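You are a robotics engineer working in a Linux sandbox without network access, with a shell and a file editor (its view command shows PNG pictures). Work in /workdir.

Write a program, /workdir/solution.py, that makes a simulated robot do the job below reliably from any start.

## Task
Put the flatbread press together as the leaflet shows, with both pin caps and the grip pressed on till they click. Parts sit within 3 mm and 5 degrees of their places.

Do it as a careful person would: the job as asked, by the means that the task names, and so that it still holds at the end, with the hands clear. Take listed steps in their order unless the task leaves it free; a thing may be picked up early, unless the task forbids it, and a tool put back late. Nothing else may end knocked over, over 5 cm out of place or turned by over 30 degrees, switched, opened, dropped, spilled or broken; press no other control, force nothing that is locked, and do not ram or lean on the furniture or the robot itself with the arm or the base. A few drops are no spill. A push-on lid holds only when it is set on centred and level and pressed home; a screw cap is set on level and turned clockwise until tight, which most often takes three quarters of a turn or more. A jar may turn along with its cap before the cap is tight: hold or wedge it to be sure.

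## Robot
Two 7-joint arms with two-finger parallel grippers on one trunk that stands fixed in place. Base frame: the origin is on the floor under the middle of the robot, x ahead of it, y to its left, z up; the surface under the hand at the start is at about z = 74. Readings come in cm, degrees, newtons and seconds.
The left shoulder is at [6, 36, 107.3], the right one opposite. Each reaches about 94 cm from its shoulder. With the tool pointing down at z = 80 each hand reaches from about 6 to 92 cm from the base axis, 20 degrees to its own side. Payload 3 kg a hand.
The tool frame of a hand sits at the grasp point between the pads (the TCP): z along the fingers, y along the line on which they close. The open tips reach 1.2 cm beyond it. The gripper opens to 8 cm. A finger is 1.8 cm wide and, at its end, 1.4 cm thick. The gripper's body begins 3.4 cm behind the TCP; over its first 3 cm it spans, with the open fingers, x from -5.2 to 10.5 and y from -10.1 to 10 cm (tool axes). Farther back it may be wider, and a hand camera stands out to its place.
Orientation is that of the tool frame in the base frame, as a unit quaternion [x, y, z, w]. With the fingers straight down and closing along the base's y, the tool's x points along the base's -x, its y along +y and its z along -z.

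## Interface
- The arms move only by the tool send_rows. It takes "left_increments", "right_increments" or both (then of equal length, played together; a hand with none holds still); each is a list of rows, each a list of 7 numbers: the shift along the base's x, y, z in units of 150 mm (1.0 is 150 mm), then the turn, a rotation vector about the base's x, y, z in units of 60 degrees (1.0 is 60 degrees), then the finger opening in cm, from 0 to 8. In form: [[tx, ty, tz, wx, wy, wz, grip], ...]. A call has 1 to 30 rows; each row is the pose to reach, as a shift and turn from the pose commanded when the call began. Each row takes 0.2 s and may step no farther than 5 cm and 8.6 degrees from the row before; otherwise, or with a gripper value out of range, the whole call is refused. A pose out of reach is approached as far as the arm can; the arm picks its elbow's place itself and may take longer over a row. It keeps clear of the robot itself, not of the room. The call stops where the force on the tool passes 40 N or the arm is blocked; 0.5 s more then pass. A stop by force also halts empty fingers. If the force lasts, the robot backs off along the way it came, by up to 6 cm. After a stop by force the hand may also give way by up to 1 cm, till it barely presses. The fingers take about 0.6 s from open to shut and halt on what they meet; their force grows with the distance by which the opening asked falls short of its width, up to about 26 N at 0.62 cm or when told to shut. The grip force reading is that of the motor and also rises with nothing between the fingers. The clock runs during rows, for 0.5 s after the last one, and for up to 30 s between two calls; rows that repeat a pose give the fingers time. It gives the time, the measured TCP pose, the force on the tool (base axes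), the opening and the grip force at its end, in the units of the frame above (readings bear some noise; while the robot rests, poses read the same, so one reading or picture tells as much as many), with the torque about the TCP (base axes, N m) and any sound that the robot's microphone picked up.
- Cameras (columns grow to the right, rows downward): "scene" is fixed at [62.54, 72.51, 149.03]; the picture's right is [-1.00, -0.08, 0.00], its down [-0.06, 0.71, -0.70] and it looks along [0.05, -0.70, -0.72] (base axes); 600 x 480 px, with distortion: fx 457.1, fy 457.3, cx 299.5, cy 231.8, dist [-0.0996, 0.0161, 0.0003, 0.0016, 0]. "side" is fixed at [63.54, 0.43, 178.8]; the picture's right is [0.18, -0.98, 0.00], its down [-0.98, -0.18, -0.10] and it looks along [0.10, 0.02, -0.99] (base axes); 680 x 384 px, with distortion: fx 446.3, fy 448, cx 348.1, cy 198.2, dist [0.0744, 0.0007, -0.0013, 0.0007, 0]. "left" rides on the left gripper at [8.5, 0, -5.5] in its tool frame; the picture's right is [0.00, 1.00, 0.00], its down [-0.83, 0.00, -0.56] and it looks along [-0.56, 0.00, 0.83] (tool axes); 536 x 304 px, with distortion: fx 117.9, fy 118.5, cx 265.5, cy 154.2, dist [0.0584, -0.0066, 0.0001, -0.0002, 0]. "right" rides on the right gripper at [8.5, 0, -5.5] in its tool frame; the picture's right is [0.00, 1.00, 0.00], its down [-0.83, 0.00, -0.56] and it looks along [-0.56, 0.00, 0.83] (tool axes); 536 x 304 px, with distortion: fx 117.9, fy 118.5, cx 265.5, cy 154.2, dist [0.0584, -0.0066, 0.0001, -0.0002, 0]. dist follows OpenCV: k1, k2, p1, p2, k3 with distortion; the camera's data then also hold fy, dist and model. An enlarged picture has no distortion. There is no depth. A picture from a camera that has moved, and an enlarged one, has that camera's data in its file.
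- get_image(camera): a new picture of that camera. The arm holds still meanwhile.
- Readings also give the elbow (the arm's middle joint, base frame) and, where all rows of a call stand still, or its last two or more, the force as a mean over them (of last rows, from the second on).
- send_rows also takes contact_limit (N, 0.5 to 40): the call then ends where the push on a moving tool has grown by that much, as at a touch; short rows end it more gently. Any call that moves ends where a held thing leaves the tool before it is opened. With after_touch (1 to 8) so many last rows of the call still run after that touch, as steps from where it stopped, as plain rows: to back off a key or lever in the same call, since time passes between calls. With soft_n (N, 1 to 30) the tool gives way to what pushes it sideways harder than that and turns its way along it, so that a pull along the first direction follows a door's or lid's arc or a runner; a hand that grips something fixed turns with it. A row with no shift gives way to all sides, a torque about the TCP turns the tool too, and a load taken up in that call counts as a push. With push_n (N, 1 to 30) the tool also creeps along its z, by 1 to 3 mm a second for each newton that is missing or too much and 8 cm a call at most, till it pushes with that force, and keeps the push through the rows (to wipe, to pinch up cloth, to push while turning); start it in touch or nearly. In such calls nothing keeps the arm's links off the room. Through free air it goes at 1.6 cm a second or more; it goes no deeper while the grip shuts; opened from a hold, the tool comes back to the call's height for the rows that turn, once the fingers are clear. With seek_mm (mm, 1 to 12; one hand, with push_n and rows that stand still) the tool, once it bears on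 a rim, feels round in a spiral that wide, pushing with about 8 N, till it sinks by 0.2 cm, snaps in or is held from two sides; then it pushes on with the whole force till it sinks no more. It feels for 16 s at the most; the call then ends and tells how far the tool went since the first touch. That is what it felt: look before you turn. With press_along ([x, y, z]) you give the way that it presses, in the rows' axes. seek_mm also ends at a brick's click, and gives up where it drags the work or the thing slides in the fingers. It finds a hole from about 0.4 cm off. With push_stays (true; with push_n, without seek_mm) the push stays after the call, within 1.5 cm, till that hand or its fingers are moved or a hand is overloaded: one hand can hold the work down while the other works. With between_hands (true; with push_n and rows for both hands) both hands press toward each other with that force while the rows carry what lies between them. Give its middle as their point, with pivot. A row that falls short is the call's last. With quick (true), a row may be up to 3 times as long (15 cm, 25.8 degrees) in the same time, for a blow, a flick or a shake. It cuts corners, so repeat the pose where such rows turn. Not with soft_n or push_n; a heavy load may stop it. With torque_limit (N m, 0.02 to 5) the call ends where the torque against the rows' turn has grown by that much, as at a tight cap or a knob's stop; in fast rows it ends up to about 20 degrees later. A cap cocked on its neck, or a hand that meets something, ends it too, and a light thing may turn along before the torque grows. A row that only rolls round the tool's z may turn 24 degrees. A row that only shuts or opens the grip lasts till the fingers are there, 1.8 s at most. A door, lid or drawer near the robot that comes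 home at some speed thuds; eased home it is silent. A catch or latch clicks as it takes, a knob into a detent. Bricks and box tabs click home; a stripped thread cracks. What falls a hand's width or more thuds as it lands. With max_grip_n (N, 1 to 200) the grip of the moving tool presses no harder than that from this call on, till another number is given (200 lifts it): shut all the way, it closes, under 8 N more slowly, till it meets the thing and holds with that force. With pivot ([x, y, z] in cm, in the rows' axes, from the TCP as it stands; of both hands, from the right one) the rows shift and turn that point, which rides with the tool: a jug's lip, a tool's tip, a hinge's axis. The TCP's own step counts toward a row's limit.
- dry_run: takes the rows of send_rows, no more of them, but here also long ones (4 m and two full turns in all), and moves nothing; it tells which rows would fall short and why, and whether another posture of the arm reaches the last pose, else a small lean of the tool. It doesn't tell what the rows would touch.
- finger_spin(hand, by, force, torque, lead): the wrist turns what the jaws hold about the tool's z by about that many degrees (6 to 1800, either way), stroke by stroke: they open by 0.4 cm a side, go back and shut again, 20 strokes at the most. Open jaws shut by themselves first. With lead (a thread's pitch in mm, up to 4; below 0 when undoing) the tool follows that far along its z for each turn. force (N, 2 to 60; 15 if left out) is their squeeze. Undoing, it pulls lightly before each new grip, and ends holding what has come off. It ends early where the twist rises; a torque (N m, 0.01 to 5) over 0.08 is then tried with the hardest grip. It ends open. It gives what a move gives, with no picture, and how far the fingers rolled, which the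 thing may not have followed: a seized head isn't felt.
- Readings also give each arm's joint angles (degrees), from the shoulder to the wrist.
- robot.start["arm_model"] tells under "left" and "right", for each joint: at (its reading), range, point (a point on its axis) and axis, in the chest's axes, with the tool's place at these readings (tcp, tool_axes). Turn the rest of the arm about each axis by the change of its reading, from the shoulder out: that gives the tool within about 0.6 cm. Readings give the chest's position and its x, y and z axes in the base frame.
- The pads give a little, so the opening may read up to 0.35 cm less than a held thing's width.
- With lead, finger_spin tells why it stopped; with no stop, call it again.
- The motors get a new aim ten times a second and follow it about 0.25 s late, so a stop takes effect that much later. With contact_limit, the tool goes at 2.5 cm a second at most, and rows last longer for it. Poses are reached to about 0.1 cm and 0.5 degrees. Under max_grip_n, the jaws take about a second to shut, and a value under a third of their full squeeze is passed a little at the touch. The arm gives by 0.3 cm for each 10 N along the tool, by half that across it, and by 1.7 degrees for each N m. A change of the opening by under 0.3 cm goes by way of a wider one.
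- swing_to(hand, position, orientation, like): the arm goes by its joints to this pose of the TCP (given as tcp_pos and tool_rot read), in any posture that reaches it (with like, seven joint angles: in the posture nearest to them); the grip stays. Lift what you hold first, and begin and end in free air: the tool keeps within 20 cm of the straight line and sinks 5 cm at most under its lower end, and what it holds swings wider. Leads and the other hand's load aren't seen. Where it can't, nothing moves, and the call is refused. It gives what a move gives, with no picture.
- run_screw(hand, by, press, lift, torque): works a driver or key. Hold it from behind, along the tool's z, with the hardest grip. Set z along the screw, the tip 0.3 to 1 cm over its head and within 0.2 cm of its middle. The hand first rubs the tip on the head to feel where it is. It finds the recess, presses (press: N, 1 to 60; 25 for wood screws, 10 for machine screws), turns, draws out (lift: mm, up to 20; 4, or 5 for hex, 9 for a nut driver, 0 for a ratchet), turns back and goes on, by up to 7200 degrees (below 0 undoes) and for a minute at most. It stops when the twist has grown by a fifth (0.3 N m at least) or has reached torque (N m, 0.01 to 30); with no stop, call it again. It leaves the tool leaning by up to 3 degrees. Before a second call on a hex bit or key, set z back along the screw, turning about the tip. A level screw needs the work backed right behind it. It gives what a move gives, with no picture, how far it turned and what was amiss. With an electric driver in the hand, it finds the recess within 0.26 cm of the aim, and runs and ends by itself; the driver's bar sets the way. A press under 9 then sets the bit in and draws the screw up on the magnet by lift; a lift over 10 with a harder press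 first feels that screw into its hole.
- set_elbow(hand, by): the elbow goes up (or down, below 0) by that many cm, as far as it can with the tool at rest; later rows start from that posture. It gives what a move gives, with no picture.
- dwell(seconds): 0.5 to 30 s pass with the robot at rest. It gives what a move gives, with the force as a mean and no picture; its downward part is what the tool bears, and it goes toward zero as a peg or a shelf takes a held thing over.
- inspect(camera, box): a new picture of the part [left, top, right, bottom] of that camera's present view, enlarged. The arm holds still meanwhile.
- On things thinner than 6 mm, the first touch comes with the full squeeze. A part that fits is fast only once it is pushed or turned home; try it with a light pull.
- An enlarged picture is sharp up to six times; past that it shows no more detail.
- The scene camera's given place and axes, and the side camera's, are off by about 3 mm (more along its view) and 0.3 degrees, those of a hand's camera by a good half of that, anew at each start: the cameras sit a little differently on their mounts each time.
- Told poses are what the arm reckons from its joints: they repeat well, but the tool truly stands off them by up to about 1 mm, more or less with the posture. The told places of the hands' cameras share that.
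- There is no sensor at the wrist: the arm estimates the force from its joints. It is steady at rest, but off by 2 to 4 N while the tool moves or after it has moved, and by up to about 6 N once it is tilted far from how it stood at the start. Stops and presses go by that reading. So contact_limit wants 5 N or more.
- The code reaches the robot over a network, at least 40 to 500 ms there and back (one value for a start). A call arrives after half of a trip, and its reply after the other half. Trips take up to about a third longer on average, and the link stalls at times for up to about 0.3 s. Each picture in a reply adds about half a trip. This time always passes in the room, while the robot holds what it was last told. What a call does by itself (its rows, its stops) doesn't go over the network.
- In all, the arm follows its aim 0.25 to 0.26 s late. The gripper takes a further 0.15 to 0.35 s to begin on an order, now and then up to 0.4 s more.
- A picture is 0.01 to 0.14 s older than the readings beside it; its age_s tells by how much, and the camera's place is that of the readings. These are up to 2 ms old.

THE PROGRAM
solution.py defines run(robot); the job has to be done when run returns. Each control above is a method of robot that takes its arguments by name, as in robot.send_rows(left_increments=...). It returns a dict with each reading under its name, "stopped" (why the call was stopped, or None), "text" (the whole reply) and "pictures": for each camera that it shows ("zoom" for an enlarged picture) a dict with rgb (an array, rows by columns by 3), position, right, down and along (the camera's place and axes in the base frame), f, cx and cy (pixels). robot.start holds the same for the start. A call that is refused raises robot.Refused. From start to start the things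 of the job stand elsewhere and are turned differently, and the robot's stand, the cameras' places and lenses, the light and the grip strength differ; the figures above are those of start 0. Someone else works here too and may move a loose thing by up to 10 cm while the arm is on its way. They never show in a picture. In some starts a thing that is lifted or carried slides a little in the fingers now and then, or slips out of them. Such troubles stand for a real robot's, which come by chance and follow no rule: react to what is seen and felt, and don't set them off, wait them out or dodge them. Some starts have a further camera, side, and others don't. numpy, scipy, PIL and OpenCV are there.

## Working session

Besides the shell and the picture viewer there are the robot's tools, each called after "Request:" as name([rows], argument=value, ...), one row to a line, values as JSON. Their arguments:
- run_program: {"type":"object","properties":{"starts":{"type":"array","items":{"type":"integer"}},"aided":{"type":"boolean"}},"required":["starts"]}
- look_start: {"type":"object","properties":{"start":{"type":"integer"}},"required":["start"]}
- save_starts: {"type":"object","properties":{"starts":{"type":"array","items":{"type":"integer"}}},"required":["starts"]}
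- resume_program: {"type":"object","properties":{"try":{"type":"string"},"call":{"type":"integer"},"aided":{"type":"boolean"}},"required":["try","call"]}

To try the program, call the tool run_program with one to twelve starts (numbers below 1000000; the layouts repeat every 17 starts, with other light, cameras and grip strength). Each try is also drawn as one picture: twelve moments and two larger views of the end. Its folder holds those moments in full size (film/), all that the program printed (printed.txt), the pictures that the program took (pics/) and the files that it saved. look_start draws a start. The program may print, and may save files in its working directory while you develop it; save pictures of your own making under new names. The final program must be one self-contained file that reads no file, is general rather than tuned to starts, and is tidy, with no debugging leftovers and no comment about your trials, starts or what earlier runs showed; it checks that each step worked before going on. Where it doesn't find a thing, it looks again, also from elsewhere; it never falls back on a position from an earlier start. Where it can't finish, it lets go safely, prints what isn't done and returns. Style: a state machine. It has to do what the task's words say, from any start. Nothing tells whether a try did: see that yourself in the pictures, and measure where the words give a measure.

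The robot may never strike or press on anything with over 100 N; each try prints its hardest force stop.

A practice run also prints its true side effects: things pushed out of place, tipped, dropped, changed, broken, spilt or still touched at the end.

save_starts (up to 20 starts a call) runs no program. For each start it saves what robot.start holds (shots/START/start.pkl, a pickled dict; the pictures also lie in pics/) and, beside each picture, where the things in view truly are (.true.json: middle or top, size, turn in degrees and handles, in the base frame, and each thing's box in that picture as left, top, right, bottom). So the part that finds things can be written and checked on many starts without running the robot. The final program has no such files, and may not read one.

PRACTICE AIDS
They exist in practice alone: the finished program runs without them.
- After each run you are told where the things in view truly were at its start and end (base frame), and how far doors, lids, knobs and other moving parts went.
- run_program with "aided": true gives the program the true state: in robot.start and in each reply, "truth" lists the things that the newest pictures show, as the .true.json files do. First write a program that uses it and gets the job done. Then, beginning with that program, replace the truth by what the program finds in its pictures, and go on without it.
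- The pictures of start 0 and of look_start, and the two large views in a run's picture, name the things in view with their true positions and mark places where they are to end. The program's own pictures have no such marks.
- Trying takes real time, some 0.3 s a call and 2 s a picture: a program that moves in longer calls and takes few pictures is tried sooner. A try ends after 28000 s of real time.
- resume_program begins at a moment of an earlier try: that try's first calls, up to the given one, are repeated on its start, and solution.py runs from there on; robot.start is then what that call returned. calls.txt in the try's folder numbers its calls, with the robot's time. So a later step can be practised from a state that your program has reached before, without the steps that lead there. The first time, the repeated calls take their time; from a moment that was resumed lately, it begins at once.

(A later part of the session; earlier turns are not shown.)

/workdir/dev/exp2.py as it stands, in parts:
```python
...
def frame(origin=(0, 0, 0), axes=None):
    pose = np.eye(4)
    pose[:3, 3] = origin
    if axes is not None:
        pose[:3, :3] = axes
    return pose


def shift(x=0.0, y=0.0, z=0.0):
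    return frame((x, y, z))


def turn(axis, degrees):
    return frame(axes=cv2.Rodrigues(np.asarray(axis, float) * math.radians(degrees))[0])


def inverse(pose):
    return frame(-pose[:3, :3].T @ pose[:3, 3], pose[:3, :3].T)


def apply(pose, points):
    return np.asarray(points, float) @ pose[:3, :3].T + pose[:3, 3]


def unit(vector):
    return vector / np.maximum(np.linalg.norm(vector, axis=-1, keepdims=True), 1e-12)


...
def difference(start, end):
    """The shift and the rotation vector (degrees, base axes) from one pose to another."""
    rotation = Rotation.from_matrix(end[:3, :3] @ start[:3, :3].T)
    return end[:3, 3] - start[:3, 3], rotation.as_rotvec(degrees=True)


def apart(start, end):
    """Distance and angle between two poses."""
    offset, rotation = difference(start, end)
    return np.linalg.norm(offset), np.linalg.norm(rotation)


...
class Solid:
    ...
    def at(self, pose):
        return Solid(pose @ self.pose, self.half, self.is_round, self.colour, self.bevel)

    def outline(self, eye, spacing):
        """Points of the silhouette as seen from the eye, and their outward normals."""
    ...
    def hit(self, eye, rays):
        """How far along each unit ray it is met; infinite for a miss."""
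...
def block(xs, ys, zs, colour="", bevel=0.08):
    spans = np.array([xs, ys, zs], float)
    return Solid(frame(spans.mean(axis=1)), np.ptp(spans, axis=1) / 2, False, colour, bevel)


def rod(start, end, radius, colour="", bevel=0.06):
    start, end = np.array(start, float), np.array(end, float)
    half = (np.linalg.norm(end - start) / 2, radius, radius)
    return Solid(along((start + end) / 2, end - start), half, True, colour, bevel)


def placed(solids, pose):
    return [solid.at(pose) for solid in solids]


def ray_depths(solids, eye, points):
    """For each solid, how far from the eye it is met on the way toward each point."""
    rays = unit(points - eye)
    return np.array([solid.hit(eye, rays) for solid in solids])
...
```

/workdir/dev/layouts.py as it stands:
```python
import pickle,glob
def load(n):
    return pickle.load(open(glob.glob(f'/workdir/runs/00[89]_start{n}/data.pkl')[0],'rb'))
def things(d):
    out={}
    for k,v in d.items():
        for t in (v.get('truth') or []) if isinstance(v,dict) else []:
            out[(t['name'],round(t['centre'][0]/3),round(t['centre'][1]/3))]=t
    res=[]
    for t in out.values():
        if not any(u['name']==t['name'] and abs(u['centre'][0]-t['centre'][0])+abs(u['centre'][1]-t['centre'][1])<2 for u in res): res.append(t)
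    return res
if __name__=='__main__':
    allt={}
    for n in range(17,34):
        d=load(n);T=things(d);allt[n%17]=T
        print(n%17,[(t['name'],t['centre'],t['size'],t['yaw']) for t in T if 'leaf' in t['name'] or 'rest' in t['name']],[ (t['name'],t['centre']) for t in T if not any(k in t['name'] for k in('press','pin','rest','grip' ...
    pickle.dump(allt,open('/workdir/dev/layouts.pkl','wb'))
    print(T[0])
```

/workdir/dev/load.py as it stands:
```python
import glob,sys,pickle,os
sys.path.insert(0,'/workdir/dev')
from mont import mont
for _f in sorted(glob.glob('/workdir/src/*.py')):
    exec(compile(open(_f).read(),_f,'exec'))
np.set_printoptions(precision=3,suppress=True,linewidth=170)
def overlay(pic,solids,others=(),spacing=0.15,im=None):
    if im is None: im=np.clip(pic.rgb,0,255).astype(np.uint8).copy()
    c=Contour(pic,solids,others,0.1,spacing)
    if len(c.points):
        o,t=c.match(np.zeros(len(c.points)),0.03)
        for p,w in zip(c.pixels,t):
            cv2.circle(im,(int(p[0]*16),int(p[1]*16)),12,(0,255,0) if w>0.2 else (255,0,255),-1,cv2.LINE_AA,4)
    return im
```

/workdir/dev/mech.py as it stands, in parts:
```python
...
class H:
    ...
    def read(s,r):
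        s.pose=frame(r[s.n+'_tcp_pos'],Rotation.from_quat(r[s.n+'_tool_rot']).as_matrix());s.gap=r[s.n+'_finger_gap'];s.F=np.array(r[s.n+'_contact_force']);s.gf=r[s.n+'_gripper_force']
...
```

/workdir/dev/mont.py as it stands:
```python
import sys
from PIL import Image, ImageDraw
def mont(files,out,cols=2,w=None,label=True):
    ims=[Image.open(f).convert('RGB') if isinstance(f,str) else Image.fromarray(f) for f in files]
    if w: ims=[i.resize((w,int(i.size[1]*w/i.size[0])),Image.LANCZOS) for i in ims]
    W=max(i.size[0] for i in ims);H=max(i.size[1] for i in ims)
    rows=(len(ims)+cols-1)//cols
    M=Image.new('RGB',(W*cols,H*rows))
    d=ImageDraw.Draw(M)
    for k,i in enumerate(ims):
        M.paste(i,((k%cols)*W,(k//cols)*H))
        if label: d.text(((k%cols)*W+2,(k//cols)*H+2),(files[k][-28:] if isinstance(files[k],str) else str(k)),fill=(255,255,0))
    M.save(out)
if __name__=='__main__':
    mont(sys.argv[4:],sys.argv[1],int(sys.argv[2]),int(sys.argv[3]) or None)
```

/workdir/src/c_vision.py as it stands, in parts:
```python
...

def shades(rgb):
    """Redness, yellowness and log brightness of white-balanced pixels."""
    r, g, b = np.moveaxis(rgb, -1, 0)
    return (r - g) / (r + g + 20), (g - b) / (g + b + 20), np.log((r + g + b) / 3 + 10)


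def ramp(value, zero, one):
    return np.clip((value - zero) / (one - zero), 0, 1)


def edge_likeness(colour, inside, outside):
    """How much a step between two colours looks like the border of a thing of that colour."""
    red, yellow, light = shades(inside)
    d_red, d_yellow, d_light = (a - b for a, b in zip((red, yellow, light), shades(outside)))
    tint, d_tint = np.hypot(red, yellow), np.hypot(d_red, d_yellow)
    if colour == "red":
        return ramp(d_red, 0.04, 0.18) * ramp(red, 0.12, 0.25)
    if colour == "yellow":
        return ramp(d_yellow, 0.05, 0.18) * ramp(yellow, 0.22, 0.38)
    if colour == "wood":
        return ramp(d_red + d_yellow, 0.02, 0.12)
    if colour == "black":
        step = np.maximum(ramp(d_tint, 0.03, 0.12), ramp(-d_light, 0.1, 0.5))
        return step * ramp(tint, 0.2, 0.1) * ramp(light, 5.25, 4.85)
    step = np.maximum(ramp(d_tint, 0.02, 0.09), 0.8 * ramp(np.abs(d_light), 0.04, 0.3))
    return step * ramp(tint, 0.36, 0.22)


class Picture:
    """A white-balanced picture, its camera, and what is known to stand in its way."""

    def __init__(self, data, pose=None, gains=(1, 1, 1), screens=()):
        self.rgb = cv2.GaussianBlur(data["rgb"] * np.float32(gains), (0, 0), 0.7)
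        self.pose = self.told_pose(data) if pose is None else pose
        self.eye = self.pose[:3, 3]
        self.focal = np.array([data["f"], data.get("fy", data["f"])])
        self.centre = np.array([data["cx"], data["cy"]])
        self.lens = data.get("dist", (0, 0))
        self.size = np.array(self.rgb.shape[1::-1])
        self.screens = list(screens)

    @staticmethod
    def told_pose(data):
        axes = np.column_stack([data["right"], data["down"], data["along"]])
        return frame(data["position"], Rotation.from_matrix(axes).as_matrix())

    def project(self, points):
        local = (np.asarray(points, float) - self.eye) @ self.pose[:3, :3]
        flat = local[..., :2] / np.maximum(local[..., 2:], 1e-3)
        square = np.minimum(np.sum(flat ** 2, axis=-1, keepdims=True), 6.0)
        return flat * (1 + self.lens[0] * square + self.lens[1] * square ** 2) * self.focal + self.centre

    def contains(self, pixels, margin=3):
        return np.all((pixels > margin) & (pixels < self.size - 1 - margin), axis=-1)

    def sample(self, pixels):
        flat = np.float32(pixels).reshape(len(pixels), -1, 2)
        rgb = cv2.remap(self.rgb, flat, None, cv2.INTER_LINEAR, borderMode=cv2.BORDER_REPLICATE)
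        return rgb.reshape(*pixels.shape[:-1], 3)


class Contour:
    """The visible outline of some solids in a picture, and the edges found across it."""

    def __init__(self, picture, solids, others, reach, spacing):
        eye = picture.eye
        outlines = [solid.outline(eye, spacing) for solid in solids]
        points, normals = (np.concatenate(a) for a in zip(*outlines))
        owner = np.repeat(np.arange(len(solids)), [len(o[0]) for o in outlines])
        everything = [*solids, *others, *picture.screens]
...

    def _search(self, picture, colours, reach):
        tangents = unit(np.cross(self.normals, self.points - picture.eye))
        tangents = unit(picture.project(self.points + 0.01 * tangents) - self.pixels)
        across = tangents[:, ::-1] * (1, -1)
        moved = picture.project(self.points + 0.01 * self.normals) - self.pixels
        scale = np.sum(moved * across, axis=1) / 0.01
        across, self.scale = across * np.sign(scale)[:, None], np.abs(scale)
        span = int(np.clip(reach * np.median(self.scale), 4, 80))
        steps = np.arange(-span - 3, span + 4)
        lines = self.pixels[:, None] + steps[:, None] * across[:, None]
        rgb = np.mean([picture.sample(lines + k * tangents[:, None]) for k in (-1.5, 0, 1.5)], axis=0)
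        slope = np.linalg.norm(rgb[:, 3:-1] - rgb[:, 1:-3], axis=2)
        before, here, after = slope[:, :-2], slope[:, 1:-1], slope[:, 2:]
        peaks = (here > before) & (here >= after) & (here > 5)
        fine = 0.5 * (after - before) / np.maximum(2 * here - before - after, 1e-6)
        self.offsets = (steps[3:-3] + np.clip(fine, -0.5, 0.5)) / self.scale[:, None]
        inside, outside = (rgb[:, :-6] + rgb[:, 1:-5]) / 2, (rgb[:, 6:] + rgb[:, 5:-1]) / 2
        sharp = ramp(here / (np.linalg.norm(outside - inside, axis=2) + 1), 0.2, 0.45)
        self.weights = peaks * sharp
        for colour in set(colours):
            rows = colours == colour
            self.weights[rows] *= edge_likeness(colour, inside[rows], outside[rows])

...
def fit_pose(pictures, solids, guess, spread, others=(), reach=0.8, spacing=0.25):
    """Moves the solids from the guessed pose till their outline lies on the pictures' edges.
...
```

View /tmp/m.png

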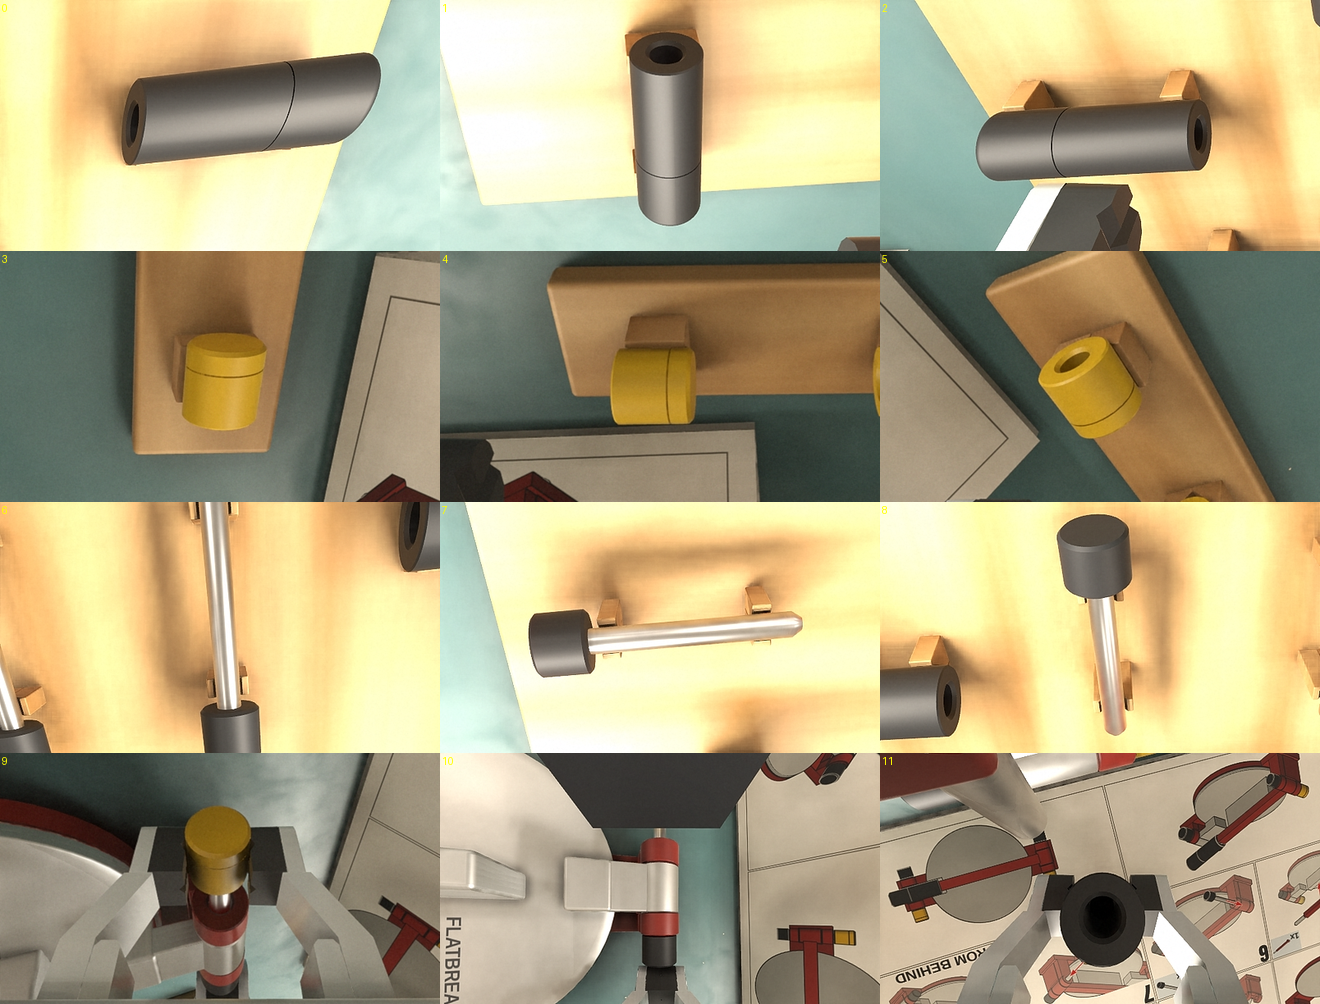

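```bash
cd /workdir && cat > dev/fing.py <<'EOF'
exec(open('/workdir/dev/load.py').read())
from layouts import load
def toolpose(r,n): return frame(r[n+'_tcp_pos'],Rotation.from_quat(r[n+'_tool_rot']).as_matrix())
if __name__=='__main__':
  ims=[]
  for n,h in((20,'left'),(31,'right'),(24,'left')):
    d=load(n);z=d[h+'_fingers']['pictures']['zoom'];T=toolpose(d[h+'_read'],h)
    print({k:v for k,v in z.items() if k!='rgb'});print(inverse(T)@Picture.told_pose(z))
    p=Picture(z,inverse(T)@Picture.told_pose(z))
    im=cv2.resize(z['rgb'],None,fx=3,fy=3,interpolation=cv2.INTER_CUBIC)
    for s in(-1,1):
        C=np.array([(x,s*y,zz) for x in(-.9,.9) for y in(4,4.85) for zz in(-.65,1.1)]);px=p.project(C)*3+1
        for i in range(8):
            for b in(1,2,4):
                if not i&b and n!=24: cv2.line(im,tuple(px[i].astype(int)),tuple(px[i|b].astype(int)),(255,0,0),1)
    ims.append(np.hstack([im[200:700,:440],im[200:700,-440:]]))
  mont([ims[0],ims[2]],'/tmp/m.png',1)
EOF
python3 dev/fing.py
```

```text
{'position': array([ 62.65,  23.93, 110.85]), 'right': array([-0.001,  1.   , -0.001]), 'down': array([0.912, 0.001, 0.41 ]), 'along': array([ 0.41 , -0.   , -0.912]), 'f': 404.6, 'cx': 269.3, 'cy': -14.9, 'age_s': 0.101}
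[[ 0.001 -0.827 -0.562  8.451]
 [ 1.     0.001 -0.    -0.02 ]
 [ 0.001 -0.562  0.827 -5.498]
 [ 0.     0.     0.     1.   ]]
{'position': array([ 62.64, -16.02, 110.82]), 'right': array([-0.003,  1.   ,  0.003]), 'down': array([0.912, 0.002, 0.41 ]), 'along': array([ 0.41 ,  0.004, -0.912]), 'f': 404.6, 'cx': 269.3, 'cy': -14.9, 'age_s': 0.019}
[[ 0.001 -0.827 -0.562  8.464]
 [ 1.     0.001  0.001 -0.032]
 [-0.001 -0.562  0.827 -5.394]
 [ 0.     0.     0.     1.   ]]
{'position': array([ 62.53,  23.88, 110.83]), 'right': array([0.001, 1.   , 0.001]), 'down': array([ 0.912, -0.001,  0.41 ]), 'along': array([ 0.41 ,  0.001, -0.912]), 'f': 404.6, 'cx': 269.3, 'cy': -14.9, 'age_s': 0.02}
[[-0.001 -0.827 -0.562  8.5  ]
 [ 1.    -0.    -0.001 -0.078]
 [ 0.001 -0.562  0.827 -5.49 ]
 [ 0.     0.     0.     1.   ]]
```

View /tmp/m.png

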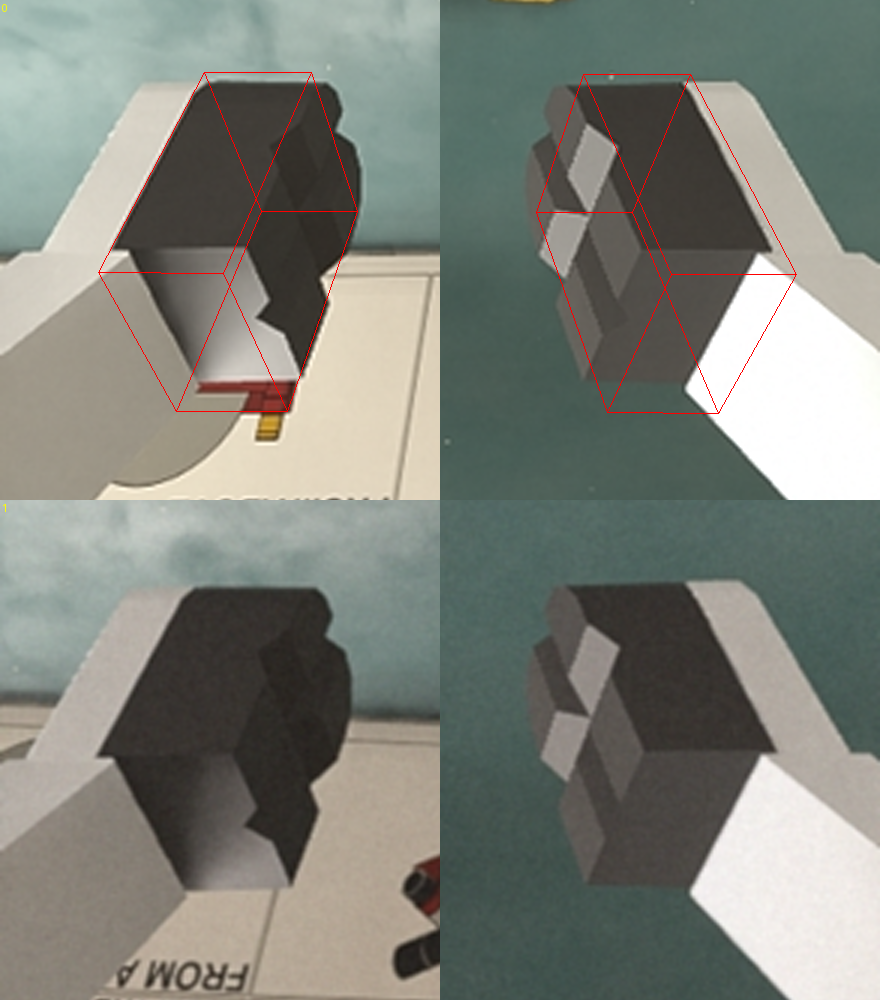

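```bash
cd /workdir
cat > src/b_models.py <<'EOF'
# ---------------------------------------------------------------- the things and the hand

TABLE = 74.0
FAR_FORK, NEAR_FORK = shift(10.4, 0, 3.6), shift(-10.4, 0, 6.6)
DOWN = turn(Y, 180)


@dataclasses.dataclass(eq=False)
class Kind:
    """What a thing looks like and how it is handled. A push-on part goes on along its x."""

    name: str
    solids: list
    height: float                # of its origin over the table, as it may lie about
    key: tuple = (0, 0, 0)       # a point on the first solid, by which it is sought
    girth: float = 0.4           # how far that solid's colour reaches round the key
    width: float = 0.0           # the opening that the fingers read when they hold it
    holds: tuple = ()            # the points by which it may be taken
    depths: tuple = (0.0,)       # how far beyond the TCP such a point may lie
    stroke: float = 0.0          # how far it slides on; nothing for a hinged part
    bore: tuple = ()             # a sleeve's half length, its bore's radius and its seam's x


def fork(pose):
    x, z = pose[0, 3], pose[2, 3]
    return [block((x - 1.1, x + 1.1), (-2.55, 2.55), (1.8, z - 0.6), "red"),
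            *(rod((x, s * 1.35, z), (x, s * 2.55, z), 1.1, "red") for s in (-1, 1))]


def cradle(x, y, half_x, half_y, top):
    return block((x - half_x, x + half_x), (y - half_y, y + half_y), (0.5, top))


BASE = Kind("base", [
    rod((0, 0, 1.8), (0, 0, 2), 7.9, "grey", 0.03), rod((0, 0, 0.9), (0, 0, 1.8), 8, "red"),
    block((-12, 12), (-2.5, 2.5), (0.9, 1.8), "red", 0.12), *fork(FAR_FORK), *fork(NEAR_FORK),
], height=0, key=(0, 0, 2), girth=6)
BOARD = Kind("parts board", [
    block((-12.75, 12.75), (-10.5, 10.5), (0, 0.8), "wood"),
    *(cradle(x, 7.5, 0.5, 1.2, 2.9) for x in (-6.8, 4.2)),
    *(cradle(x, -2.5, 0.5, 1.35, 2.5) for x in (4.8, 10.2)),
    *(cradle(x, y, 0.6, 0.4, 2.9) for x in (-9.25, -1.75) for y in (-6.2, -1.5)),
], height=0, key=(2, 2, 0.8), girth=0)
REST = Kind("cap rest", [
    block((-2.2, 2.2), (-6.5, 6.5), (0, 0.8), "wood"),
    *(cradle(0, y, 1.1, 0.75, 2.1) for y in (-3.5, 3.5)),
], height=0, key=(0, 0, 0.8), girth=0.8)
LEAFLET = Kind("leaflet", [
    block((0, 0.3), (-21, 21), (0.3, 32), "grey").at(turn(Y, 32)),
], height=0, key=(0.6, 0, 1), girth=0)
PLATE = Kind("plate", [
    rod((0, 0, 0), (0, 0, 0.6), 8, "grey", 0.1), rod((10.4, -1.28, 1.6), (10.4, 1.28, 1.6), 1.1, "grey"),
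    block((5.3, 9.8), (-1.28, 1.28), (1.2, 2.3), "grey"), block((-6.6, 3.35), (-0.7, 0.7), (0.5, 4), "grey"),
], height=0, key=(0, 0, 0.6), girth=6, width=1.39, holds=((0.6, 0, 2.7),))
LEVER = Kind("lever", [
    block((0.6, 16.5), (-0.8, 0.8), (-0.6, 0.6), "red", 0.12), rod((0, -1.3, 0), (0, 1.3, 0), 1.1, "red"),
    rod((16.5, 0, 0), (20.6, 0, 0), 0.5, "steel"), rod((20.6, 0, 0), (21, 0, 0), 0.3, "steel", 0.15),
], height=2.2, key=(8.5, 0, 0), width=1.58, holds=((8, 0, 0),), depths=(0.7,))
PIN = Kind("pin", [
    rod((-0.9, 0, 0), (0.9, 0, 0), 1, "black", 0.1), rod((0.9, 0, 0), (7, 0, 0), 0.4, "steel"),
    rod((7, 0, 0), (7.4, 0, 0), 0.2, "steel", 0.1),
], height=2.2, width=1.86, holds=((0, 0, 0),), depths=(0.2, 0.5, 0.8), stroke=6.5)
CAP = Kind("cap", [rod((-1, 0, 0), (1, 0, 0), 1, "yellow")],
           height=2, width=1.88, holds=((0, 0, 0),), depths=(0.4, 0.8), stroke=1.5, bore=(1, 0.45, -0.5))
GRIP = Kind("grip", [rod((-3.75, 0, 0), (3.75, 0, 0), 1.2, "black", 0.1)],
            height=2.2, width=2.3, holds=((0, 0, 0), (1, 0, 0)), depths=(0.2, 0.5), stroke=4.5,
            bore=(3.75, 0.55, -1.1))


def hand_solids(opening):
    """The two fingers, each in two pieces, and then the rest of a hand, in its tool frame."""
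    half = opening / 2
    tips = [block((-0.9, 0.9), (s * half, s * (half + 1.4)), (-0.6, 1.12)) for s in (-1, 1)]
    shanks = [block((-0.9, 0.9), (-0.55, 0.55), (-3.2, 0)).at(shift(0, s * (half + 1.2), -0.4) @ turn(X, s * 20))
              for s in (-1, 1)]
    return [*tips, *shanks,
            block((-2, 2), (-10.1, 10.1), (-6.5, -3.4)), block((-2.8, 2.8), (-10.1, 10.1), (-11, -6.5)),
            block((-5.2, -2), (-1.5, 1.5), (-8, -4.4)), rod((9, 0, -6.8), (3, 0, -9.2), 0.9),
            block((-1.2, 1.2), (-1.2, 1.2), (-1.2, 1.2)).at(shift(9.25, 0, -6.5) @ turn(Y, -34)),
            rod((0, 0, -10.6), (0, 0, -26), 4.6)]


PAD_FACES = [block((0.85, 0.9), (s * 4.2, s * 4.83), (-0.45, 1.05), "black", 0.01) for s in (-1, 1)]
PAD_BODIES = [block((-0.9, 0.85), (s * 3.9, s * 4.7), (-0.9, 0.9), "black") for s in (-1, 1)]
EOF
cat > src/_head.py <<'EOF'
"""Assembles the flatbread press: plate, pin, cap, lever, pin, cap, grip."""

import collections
import dataclasses
import itertools
import math

import cv2
import numpy as np
from scipy.spatial.transform import Rotation
EOF
cat > dev/fing2.py <<'EOF'
exec(open('/workdir/dev/load.py').read())
from layouts import load,things
def toolpose(r,n): return frame(r[n+'_tcp_pos'],Rotation.from_quat(r[n+'_tool_rot']).as_matrix())
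res={'left':[],'right':[]};ims=[]
for n in range(17,34):
    d=load(n)
    for h in res:
        z=d[h+'_fingers']['pictures']['zoom'];s=d['start']
        M=inverse(toolpose(s,h))@Picture.told_pose(s['pictures'][h])
        p=Picture(z,M)
        pts=np.array([(.9,s_*y,zz) for s_ in(-1,1) for y in (5.0,5.1,5.2) for zz in np.linspace(-.2,.7,6)])
        w=np.median(p.sample(p.project(pts)),axis=0)
        p=Picture(z,M,w.mean()/w)
        f=fit_pose([p],placed(PAD_FACES,inverse(M)),M,(.2,.2,.3,.01,.01,.2),PAD_BODIES,reach=.6,spacing=.06)
        C=M@inverse(f.pose)@M;e=difference(M,C)
        # neutral reference: plate / base
        zz=d[h+'_survey']['pictures']['zoom'];q=Picture(zz)
        T={t['name']:t for t in things(d)};c=T['press base']['centre']
        b=np.median(q.sample(q.project([(c[0]+i,c[1]+j,76) for i in(-3,0,3) for j in(-3,0,3)])),axis=0)
        res[h].append(np.r_[e[0],e[1]]);print(n,h[0],M[:3,3],e[0],round(f.quality,2),round(f.seen,1),w.round(),(w/w.mean()).round(2),b.round(),(b/b.mean()).round(2))
        ims.append(overlay(Picture(z,C),PAD_FACES,PAD_BODIES,.06)[60:230])
for h in res: print(h,np.mean(res[h],0),np.std(res[h],0))
mont(ims[:8],'/tmp/m.png',2)
EOF
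python3 dev/fing2.py
```

```text
17 l [ 8.47  -0.063 -5.48 ] [0.1   0.126 0.174] 1.0 4.4 [187. 185. 174.] [1.03 1.02 0.95] [254. 254. 254.] [1. 1. 1.]
17 r [ 8.46  -0.021 -5.39 ] [-0.155  0.364  0.252] 0.96 5.1 [62. 67. 64.] [0.97 1.04 0.99] [182. 170. 161.] [1.06 0.99 0.94]
18 l [ 8.558  0.016 -5.504] [-0.173  0.162  0.542] 0.92 4.4 [174. 167. 158.] [1.05 1.   0.95] [254. 254. 254.] [1. 1. 1.]
18 r [ 8.52 -0.01 -5.38] [-0.082 -0.064 -0.246] 0.84 5.5 [178. 175. 170.] [1.02 1.   0.97] [186. 180. 172.] [1.04 1.   0.96]
19 l [ 8.48   0.057 -5.47 ] [0.077 0.034 0.061] 0.99 4.5 [189. 185. 179.] [1.02 1.   0.97] [254. 255. 254.] [1. 1. 1.]
19 r [ 8.469  0.037 -5.437] [-0.097  0.063 -0.084] 0.9 5.2 [204. 201. 196.] [1.02 1.   0.98] [221. 214. 203.] [1.04 1.01 0.96]
20 l [ 8.45  -0.039 -5.49 ] [0.017 0.065 0.002] 0.97 4.7 [203. 198. 186.] [1.04 1.01 0.95] [255. 255. 255.] [1. 1. 1.]
20 r [ 8.479 -0.01  -5.457] [-0.152  0.04   0.096] 0.95 5.0 [206. 193. 179.] [1.07 1.   0.93] [208. 190. 171.] [1.1 1.  0.9]
21 l [ 8.531  0.047 -5.473] [-0.225 -0.022  0.052] 0.88 5.3 [189. 190. 189.] [1.   1.01 1.  ] [238. 245. 249.] [0.98 1.   1.02]
21 r [ 8.49   0.037 -5.4  ] [-0.108 -0.002  0.304] 0.99 4.7 [181. 180. 176.] [1.01 1.01 0.98] [192. 186. 179.] [1.03 1.   0.96]
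22 l [ 8.43 -0.02 -5.5 ] [-0.205 -0.015  0.157] 0.92 5.1 [199. 187. 178.] [1.06 0.99 0.95] [255. 255. 255.] [1. 1. 1.]
22 r [ 8.459 -0.007 -5.367] [-0.336  0.277  0.354] 1.0 4.9 [136. 128. 118.] [1.07 1.   0.93] [192. 177. 162.] [1.09 1.   0.92]
23 l [ 8.47 -0.02 -5.51] [-0.131  0.038  0.3  ] 0.98 4.7 [166. 161. 150.] [1.05 1.01 0.94] [244. 246. 241.] [1.   1.01 0.99]
23 r [ 8.48 -0.02 -5.4 ] [ 0.062  0.051 -0.042] 0.97 4.7 [209. 201. 183.] [1.06 1.02 0.93] [177. 165. 147.] [1.09 1.01 0.9 ]
24 l [ 8.47  -0.077 -5.51 ] [-0.077  0.131  0.113] 0.93 4.8 [177. 170. 161.] [1.05 1.   0.95] [238. 235. 234.] [1.01 1.   0.99]
24 r [ 8.51 -0.03 -5.39] [-0.005  0.001 -0.012] 0.95 4.8 [192. 179. 169.] [1.07 1.   0.94] [194. 178. 164.] [1.09 0.99 0.92]
25 l [ 8.49  -0.053 -5.48 ] [-0.085  0.146  0.389] 0.96 4.6 [186. 174. 165.] [1.06 1.   0.94] [247. 240. 234.] [1.03 1.   0.97]
25 r [ 8.51 -0.03 -5.38] [-0.266  0.045  0.185] 0.95 5.2 [187. 185. 178.] [1.02 1.01 0.97] [167. 161. 150.] [1.05 1.01 0.95]
26 l [ 8.56  0.05 -5.47] [-0.272  0.019  0.022] 0.85 5.5 [175. 162. 149.] [1.08 1.   0.92] [244. 242. 237.] [1.01 1.   0.98]
26 r [ 8.541  0.037 -5.413] [-0.062 -0.074  0.125] 0.94 4.7 [207. 196. 184.] [1.06 1.   0.94] [205. 190. 174.] [1.08 1.   0.92]
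27 l [ 8.55  0.02 -5.48] [-0.386  0.006  0.271] 0.89 5.3 [173. 171. 164.] [1.02 1.01 0.97] [250. 254. 255.] [0.99 1.   1.01]
27 r [ 8.52  0.02 -5.43] [-0.225 -0.054  0.149] 0.95 5.2 [215. 205. 187.] [1.06 1.01 0.93] [216. 201. 180.] [1.09 1.01 0.9 ]
28 l [ 8.45  0.   -5.52] [-0.178 -0.082  0.05 ] 0.92 5.2 [189. 183. 174.] [1.04 1.   0.95] [252. 244. 238.] [1.03 1.   0.97]
28 r [ 8.48   0.017 -5.43 ] [-0.046  0.096  0.219] 0.99 4.6 [178. 176. 173.] [1.01 1.   0.98] [225. 217. 208.] [1.04 1.   0.96]
29 l [ 8.47  -0.079 -5.5  ] [-0.268  0.243  0.185] 0.88 5.2 [113. 116. 121.] [0.97 0.99 1.04] [255. 255. 255.] [1. 1. 1.]
29 r [ 8.51  -0.043 -5.39 ] [-0.054  0.158  0.081] 0.98 4.8 [191. 186. 187.] [1.02 0.99 0.99] [210. 200. 198.] [1.04 0.99 0.98]
30 l [ 8.5    0.067 -5.5  ] [-0.129 -0.071  0.217] 0.99 4.8 [185. 175. 164.] [1.06 1.   0.94] [255. 255. 255.] [1. 1. 1.]
30 r [ 8.491  0.05  -5.443] [-0.225 -0.135  0.209] 0.98 5.0 [189. 176. 158.] [1.09 1.01 0.9 ] [206. 188. 166.] [1.1  1.01 0.89]
31 l [ 8.439  0.023 -5.487] [-0.315 -0.013  0.471] 0.96 5.0 [185. 182. 186.] [1.   0.99 1.01] [225. 223. 230.] [1.   0.99 1.02]
31 r [ 8.49  -0.017 -5.4  ] [ 0.04  -0.14  -0.069] 0.95 4.8 [179. 187. 191.] [0.97 1.01 1.03] [187. 184. 183.] [1.01 1.   0.99]
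32 l [ 8.46  0.02 -5.5 ] [-0.032 -0.01   0.135] 0.98 4.6 [186. 179. 178.] [1.03 0.99 0.98] [254. 254. 254.] [1. 1. 1.]
32 r [ 8.461 -0.007 -5.413] [-0.151 -0.023  0.123] 0.95 5.0 [187. 177. 173.] [1.05 0.99 0.96] [196. 182. 172.] [1.07 0.99 0.94]
33 l [ 8.45   0.036 -5.47 ] [-0.239 -0.055  0.45 ] 0.95 4.8 [192. 188. 186.] [1.02 0.99 0.99] [247. 241. 237.] [1.02 1.   0.98]
33 r [ 8.44  -0.004 -5.42 ] [0.07  0.13  0.218] 1.0 4.5 [201. 191. 190.] [1.04 0.99 0.98] [181. 168. 162.] [1.06 0.98 0.95]
left [-0.148  0.041  0.211  0.006  0.    -0.008] [0.132 0.089 0.163 0.04  0.    0.059]
right [-0.105  0.043  0.11  -0.011  0.     0.016] [0.112 0.131 0.152 0.034 0.    0.05 ]
```

```bash
cd /workdir
sed -i 's/(s \* 4.2, s \* 4.83), (-0.45, 1.05)/(s * 4.25, s * 4.92), (-0.5, 0.97)/; s/(s \* 3.9, s \* 4.7), (-0.9, 0.9)/(s * 3.9, s * 4.8), (-0.9, 0.85)/' src/b_models.py
cat > dev/truthpose.py <<'EOF'
def true_pose(t):
    c=np.array(t['centre']);n=t['name'];h=t['yaw']+90
    R=turn(Z,h)
    if n=='press base': return BASE,shift(c[0],c[1],74)@R
    if n=='press plate': return PLATE,shift(c[0],c[1],74)@R@shift(-1.75)
    if n=='press lever': return LEVER,shift(*c)@R@shift(-9.95)
    if n=='parts board': return BOARD,shift(c[0],c[1],74)@R
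    if n=='cap rest': return REST,shift(c[0],c[1],74)@R
    if n=='press leaflet': return LEAFLET,shift(c[0],c[1],74)@R@shift(-9.65)
    if n=='hinge pin': return PIN,shift(*c)@turn(Z,h+95.5)@shift(-3.25)
    if n=='pin cap': return CAP,shift(*c)@turn(Z,t['yaw']+180)
    if n=='lever grip': return GRIP,shift(*c)@turn(Z,h+180)
    return None,None
EOF
cat > dev/colstat.py <<'EOF'
exec(open('/workdir/dev/load.py').read());exec(open('/workdir/dev/truthpose.py').read())
from layouts import load,things
S=collections.defaultdict(list)
for n in range(17,34):
    d=load(n)
    for h in('left','right'):
        p=Picture(d[h+'_survey']['pictures']['zoom'],gains=(.96,1,1.04))
        for t in things(d):
            k,T=true_pose(t)
            if k is None: continue
            keys=[(k.name,k.key)]+([('shank',(4,0,0))] if k is PIN else [])+([('fork',(-10.4,2,7)),('fork',(10.4,2,4)),('table',(-15,0,0)),('table',(12,-8,0)),('table',(0,11,0))] if k is BASE else [])+([('board2',(-11,3,.8)),('board2',(10,-8,.8))] if k is BOARD else [])
            for nm,q in keys:
                px=p.project(apply(T,[q]))
                if p.contains(px)[0]: S[nm].append(np.array(shades(p.sample(px)))[:,0])
for k,v in S.items(): print(k.ljust(12),len(v),*[np.percentile(np.array(v)[:,i],[0,10,50,90,100]).round(2) for i in range(3)],np.percentile(np.array(v)[:,1]-np.array(v)[:,0],[0,10,90,100]).round(2))
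EOF
python3 dev/colstat.py
```

```text
plate        18 [-0.03 -0.02  0.01  0.02  0.02] [-0.03 -0.02  0.01  0.02  0.03] [4.92 5.02 5.19 5.31 5.42] [-0.03 -0.01  0.02  0.03]
lever        29 [0.11 0.24 0.32 0.4  0.4 ] [-0.03  0.    0.04  0.07  0.1 ] [4.09 4.32 4.92 5.2  5.38] [-0.35 -0.34 -0.2  -0.12]
cap          55 [0.06 0.08 0.1  0.11 0.12] [0.37 0.43 0.47 0.5  0.52] [4.8  4.94 5.04 5.15 5.23] [0.3  0.34 0.41 0.41]
parts board  26 [-0.02 -0.01  0.08  0.1   0.11] [0.05 0.08 0.13 0.16 0.17] [5.19 5.22 5.32 5.48 5.52] [0.02 0.04 0.1  0.13]
board2       43 [-0.03 -0.02  0.02  0.1   0.12] [-0.02  0.    0.11  0.18  0.2 ] [4.79 5.2  5.41 5.52 5.58] [-0.03  0.02  0.1   0.14]
base         34 [-0.03 -0.02 -0.    0.02  0.03] [-0.03 -0.02 -0.01  0.03  0.04] [5.12 5.21 5.45 5.58 5.58] [-0.02 -0.01  0.01  0.02]
fork         65 [0.11 0.26 0.37 0.4  0.42] [-0.03  0.01  0.04  0.06  0.08] [4.11 4.32 4.78 4.97 5.28] [-0.38 -0.36 -0.24 -0.14]
table        102 [-0.15 -0.13 -0.11 -0.07 -0.05] [-0.05 -0.02  0.    0.02  0.04] [4.53 4.66 4.82 5.17 5.41] [0.04 0.06 0.13 0.15]
cap rest     29 [0.08 0.1  0.12 0.13 0.14] [0.13 0.17 0.2  0.35 0.46] [4.79 4.82 4.93 5.03 5.07] [0.04 0.05 0.25 0.38]
pin          34 [-0.01 -0.    0.02  0.03  0.03] [-0.03 -0.02 -0.    0.02  0.02] [4.38 4.43 4.63 5.   5.12] [-0.04 -0.03  0.    0.01]
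shank        34 [-0.01 -0.01  0.01  0.03  0.04] [-0.01 -0.    0.01  0.05  0.07] [5.16 5.24 5.35 5.47 5.54] [-0.02 -0.01  0.02  0.04]
grip         23 [-0.01 -0.    0.01  0.04  0.1 ] [-0.03 -0.02  0.01  0.03  0.07] [3.93 4.15 4.66 4.98 5.09] [-0.04 -0.02  0.01  0.01]
leaflet      9 [0.01 0.01 0.02 0.03 0.03] [0.   0.02 0.04 0.05 0.05] [4.   4.77 5.05 5.15 5.16] [-0.02  0.    0.03  0.04]
```

```bash
cd /workdir && python3 - <<'EOF'
s=open('src/c_vision.py').read()
a=s.index('def shades');b=s.index('class Picture')
s=s[:a]+'''def shades(rgb):
    """Redness, yellowness and log brightness of white-balanced pixels."""
    r, g, b = np.moveaxis(rgb, -1, 0)
    return np.array([(r - g) / (r + g + 20), (g - b) / (g + b + 20), np.log((r + g + b) / 3 + 10)])


def ramp(value, zero, one):
    return np.clip((value - zero) / (one - zero), 0, 1)


def off_table(shade):
    """How unlike the teal table top a shade is."""
    return ramp(shade[0], -0.07, -0.025)


def colour_likeness(colour, shade):
    red, yellow, light = shade
    if colour == "red":
        return ramp(red - yellow, 0.04, 0.14)
    if colour == "yellow":
        return ramp(yellow, 0.22, 0.38)
    if colour == "black":
        return ramp(np.hypot(red, yellow), 0.2, 0.1) * ramp(light, 5.25, 4.85)
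    return ramp(np.hypot(red, yellow), 0.36, 0.24)


def edge_likeness(colour, inside, outside):
    """How much a step between two shades looks like the border of a thing of that colour."""
    red, yellow, light = inside - outside
    if colour == "red":
        step = ramp(red, 0.04, 0.18)
    elif colour == "yellow":
        step = ramp(yellow, 0.05, 0.18)
    elif colour == "wood":
        step = ramp(red + yellow, 0.02, 0.12)
    elif colour == "black":
        step = np.maximum(ramp(np.hypot(red, yellow), 0.03, 0.12), ramp(-light, 0.1, 0.5))
    else:
        step = np.maximum(ramp(np.hypot(red, yellow), 0.02, 0.09), 0.8 * ramp(np.abs(light), 0.04, 0.3))
    return step * colour_likeness(colour, inside)


'''+s[b:]
a=s.index('class Contour');b=s.index('    def _search')
s=s[:a]+'''def silhouette(solids, others, eye, spacing, margin):
    """The outline of the solids where it is neither hidden nor set against its own colour.

    Gives points, outward normals and colours. The margin is an angle as seen from the eye.
    """
    outlines = [solid.outline(eye, spacing) for solid in solids if solid.colour]
    everything = sorted(solids, key=lambda solid: not solid.colour) + list(others)
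    palette = np.array([solid.colour for solid in everything])
    points, normals = (np.concatenate(a) for a in zip(*outlines))
    owner = np.repeat(np.arange(len(outlines)), [len(outline[0]) for outline in outlines])
    depth = np.linalg.norm(points - eye, axis=1)
    front = ray_depths(everything, eye, points)
    front[owner, np.arange(len(owner))] = np.inf
    beside = ray_depths(everything, eye, points + (margin * depth + 0.06)[:, None] * normals)
    blends_in = np.isfinite(beside.min(axis=0)) & (palette[beside.argmin(axis=0)] == palette[owner])
    keep = (front.min(axis=0) > depth - 0.02) & (beside.min(axis=0) > depth - 0.3) & ~blends_in
    return points[keep], normals[keep], palette[owner[keep]]


class Contour:
    """The outline of some solids in a picture, and the edges found across it."""

    def __init__(self, picture, solids, others, reach, spacing):
        points, normals, colours = silhouette(solids, [*others, *picture.screens], picture.eye,
                                              spacing, 2.5 / picture.focal[0])
        keep = picture.contains(picture.project(points), 5)
        self.points, self.normals = points[keep], normals[keep]
        self.pixels = picture.project(self.points)
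        self.scale = np.zeros(0)
        self.offsets = self.weights = np.zeros((0, 1))
        if keep.any():
            self._search(picture, colours[keep], reach)

'''+s[b:]
s=s.replace('edge_likeness(colour, inside[rows], outside[rows])','edge_likeness(colour, shades(inside[rows]), shades(outside[rows]))')
s+='''

def table_grid(step, z):
    xs, ys = np.arange(50, 108, step), np.arange(-52, 62, step)
    return np.stack(np.meshgrid(xs, ys, [z]), axis=-1).reshape(-1, 3)


def likely_poses(picture, kind, posture, count):
    """Slides the thing's outline from above over the table; gives the poses that suit best."""
    solids, key = placed(kind.solids, posture), apply(posture, kind.key)
    size = solids[0].half.max()
    step = np.clip(size / 12, 0.3, 1.0)
    points, normals, colours = silhouette(solids, (), key + 300 * Z, 0.5 + size / 8, 0.0005)
    seeds = table_grid(step, TABLE + kind.height + key[2])
    seeds = seeds[picture.contains(picture.project(seeds))]
    for offset in kind.girth * np.array([0 * X, X, Y, -X, -Y]):
        shade = picture.shade_at(seeds + offset)
        seeds = seeds[colour_likeness(solids[0].colour, shade) * off_table(shade) > 0.3]
    seeds = seeds[picture.shows(seeds)]
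    if not len(seeds):
        return []
    yaws = np.arange(0, 360, np.clip(25 / np.abs(points - key).max(), 3, 15))
    scores = np.zeros((len(yaws), len(seeds)))
    for score, yaw in zip(scores, yaws):
        for colour in set(colours):
            own = colours == colour
            inner, outer = (seeds[:, None] + apply(turn(Z, yaw), points[own] - key + side * normals[own])
                            for side in (-0.9 * step, 0.2 + step))
            inside = picture.shade_at(inner)
            score += np.sum(edge_likeness(colour, inside, picture.shade_at(outer)) * off_table(inside), axis=1)
    poses = []
    while len(poses) < count and scores.max() > 0.25 * len(points):
        i, j = np.unravel_index(scores.argmax(), scores.shape)
        poses.append(frame(seeds[j]) @ turn(Z, yaws[i]) @ frame(-key) @ posture)
        alike = np.abs((yaws - yaws[i] + 180) % 360 - 180) < 40
        scores[np.ix_(alike, np.linalg.norm(seeds - seeds[j], axis=1) < 1 + size)] = 0
    return poses
'''
s=s.replace('''        self.screens = list(screens)
''','''        self.screens = list(screens)
        self.shades = shades(self.rgb)
''').replace('''    def sample(self, pixels):''','''    def shows(self, points):
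        """Which of the points lie in the picture with nothing known in front of them."""
        shown = self.contains(self.project(points))
        for screen in self.screens:
            shown &= screen.hit(self.eye, unit(points - self.eye)) > np.linalg.norm(points - self.eye, axis=1)
        return shown

    def shade_at(self, points):
        pixels = np.clip(self.project(points) + 0.5, 0, self.size - 1).astype(int)
        return self.shades[:, pixels[..., 1], pixels[..., 0]]

    def sample(self, pixels):''')
open('src/c_vision.py','w').write(s)
EOF
cat > dev/t_find.py <<'EOF'
exec(open('/workdir/dev/load.py').read());exec(open('/workdir/dev/truthpose.py').read())
from layouts import load,things
import time
MOUNT=frame((8.5,0,-5.49),np.array([[0,1,0],[-.8269,0,-.5623],[-.5623,0,.8269]]).T)
def pic(d,h,key='_survey'):
    z=d[h+'_fingers']['pictures']['zoom']
    f=fit_pose([Picture(z,MOUNT)],placed(PAD_FACES,inverse(MOUNT)),MOUNT,(.2,.2,.3,.01,.01,.2),PAD_BODIES,reach=.6,spacing=.06)
    C=MOUNT@inverse(f.pose)@MOUNT;p=Picture(z,C)
    w=np.median(p.sample(p.project([(.9,s*5.2,zz) for s in(-1,1) for zz in np.linspace(-.2,.7,8)])),axis=0)
    z=d[h+key]['pictures']['zoom'];T=Picture.told_pose(z)@inverse(MOUNT)
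    return Picture(z,T@C,w.mean()/w,placed(hand_solids(8)[:5],T))
if __name__=='__main__':
  for n in map(int,sys.argv[1:]):
    d=load(n);P={h:pic(d,h) for h in('left','right')};TT=[true_pose(t) for t in things(d)]
    for k,h in((BASE,'left'),(PLATE,'left'),(REST,'left'),(CAP,'left'),(BOARD,'right'),(LEVER,'right'),(PIN,'right'),(GRIP,'right')):
        t0=time.time();c=likely_poses(P[h],k,frame(),6);t1=time.time()
        fits=[fit_pose([P[h]],k.solids,g,(1,1,1 if k.height else .01,0,0,10),reach=1.2,spacing=.25+k.solids[0].half.max()/30) for g in c]
        out=[]
        for f in sorted(fits,key=lambda f:-f.quality):
            e=min((apart(T,f.pose) for kk,T in TT if kk is k),default=(99,99))
            out.append('%.2f(%.1f,%d)'%(f.quality,*e))
        print(n,k.name[:8].ljust(8),'%.1f %.1f'%(t1-t0,time.time()-t1),*out)
EOF
python3 dev/t_find.py 17 20 31
```

```text
17 base     0.9 0.1 0.73(0.1,0) 0.58(0.1,179) 0.40(0.1,114) 0.40(0.1,126) 0.39(0.1,54) 0.38(0.1,63)
17 plate    0.4 0.1 1.00(0.2,0) 0.71(26.2,3) 0.63(26.1,99) 0.61(26.1,151) 0.60(26.1,172) 0.57(26.3,125)
17 cap rest 1.6 0.0 0.85(0.3,179) 0.85(0.3,0) 0.79(41.5,116) 0.79(41.5,63) 0.55(37.2,115) 0.55(37.2,64)
17 cap      0.0 0.0 1.00(1.5,0) 0.97(1.4,177) 0.94(1.2,2) 0.92(1.2,177) 0.78(0.5,96) 0.76(0.4,87)
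17 parts bo 1.1 0.1 0.99(0.4,0) 0.99(0.4,179) 0.53(2.9,89) 0.52(3.4,90) 0.36(13.9,0) 0.13(2.8,123)
17 lever    0.2 0.1 0.85(0.5,0) 0.50(15.5,179) 0.32(22.7,46) 0.30(10.1,6) 0.29(32.6,42) 0.25(30.8,94)
17 pin      3.0 0.1 0.92(0.5,1) 0.79(12.8,89) 0.79(1.9,1) 0.67(34.7,75) 0.65(8.6,90) 0.51(32.2,58)
17 grip     0.9 0.0 0.98(1.6,179) 0.97(1.6,0) 0.73(32.7,27) 0.69(32.6,153) 0.29(28.8,141) 0.28(28.8,15)
20 base     0.7 0.1 0.77(0.0,0) 0.62(0.0,179) 0.31(24.4,141) 0.31(24.4,21) 0.31(24.4,81) 0.31(24.4,98)
20 plate    0.4 0.1 0.96(0.1,0) 0.75(0.1,179) 0.72(0.1,112) 0.64(25.4,166) 0.60(25.0,13) 0.57(25.0,28)
20 cap rest 1.5 0.1 0.84(0.3,179) 0.84(0.3,0) 0.59(43.2,94) 0.59(43.2,85) 0.57(51.0,4) 0.57(51.0,175)
20 cap      0.0 0.0 0.98(1.5,176) 0.97(1.2,174) 0.95(1.1,5) 0.77(0.5,90) 0.77(0.3,86) 0.74(0.4,87)
20 parts bo 1.4 0.1 1.00(0.1,179) 1.00(0.1,0) 0.55(3.1,90) 0.55(3.1,89) 0.51(14.4,0) 0.11(3.5,51)
20 lever    0.2 0.1 0.96(0.1,0) 0.56(15.5,179) 0.51(16.7,100) 0.35(32.0,82) 0.30(25.0,84) 0.26(39.1,110)
20 pin      4.2 0.1 0.95(0.5,0) 0.94(1.6,1) 0.81(8.3,89) 0.72(13.4,97) 0.68(33.2,71) 0.54(13.5,15)
20 grip     1.0 0.0 1.00(1.5,0) 1.00(1.5,179) 0.49(31.5,7) 0.49(31.5,172) 0.48(36.3,6) 0.34(36.3,164)
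31 base     1.2 0.2 0.74(0.1,0) 0.59(0.1,179) 0.49(0.1,23) 0.39(0.1,83) 0.38(0.1,108) 0.38(0.2,43)
31 plate    0.6 0.1 0.99(0.2,0) 0.74(0.2,77) 0.61(32.8,79) 0.60(32.8,113) 0.55(32.6,98) 0.46(32.8,153)
31 cap rest 1.5 0.0 0.85(0.4,179) 0.85(0.4,0) 0.60(45.9,142) 0.59(45.9,37) 0.47(43.5,128) 0.47(43.5,51)
31 cap      0.0 0.0 1.00(1.2,171) 0.98(1.3,7) 0.68(1.0,87) 0.66(0.3,84) 0.66(0.3,95) 0.64(1.0,93)
31 parts bo 1.2 0.1 1.00(0.2,179) 1.00(0.2,0) 0.57(3.2,89) 0.57(3.2,90) 0.34(14.3,0) 0.14(21.5,111)
31 lever    0.1 0.1 0.88(0.3,0) 0.52(15.4,179) 0.32(24.6,177) 0.25(39.7,147) 0.24(38.6,95) 0.21(21.8,69)
31 pin      2.7 0.1 0.95(1.2,1) 0.88(1.6,0) 0.61(13.4,5) 0.60(13.3,165) 0.60(8.4,89) 0.58(13.2,80)
31 grip     0.7 0.0 0.95(1.9,0) 0.95(1.9,179) 0.68(37.7,144) 0.67(37.7,35) 0.42(34.3,116) 0.40(34.3,63)
```

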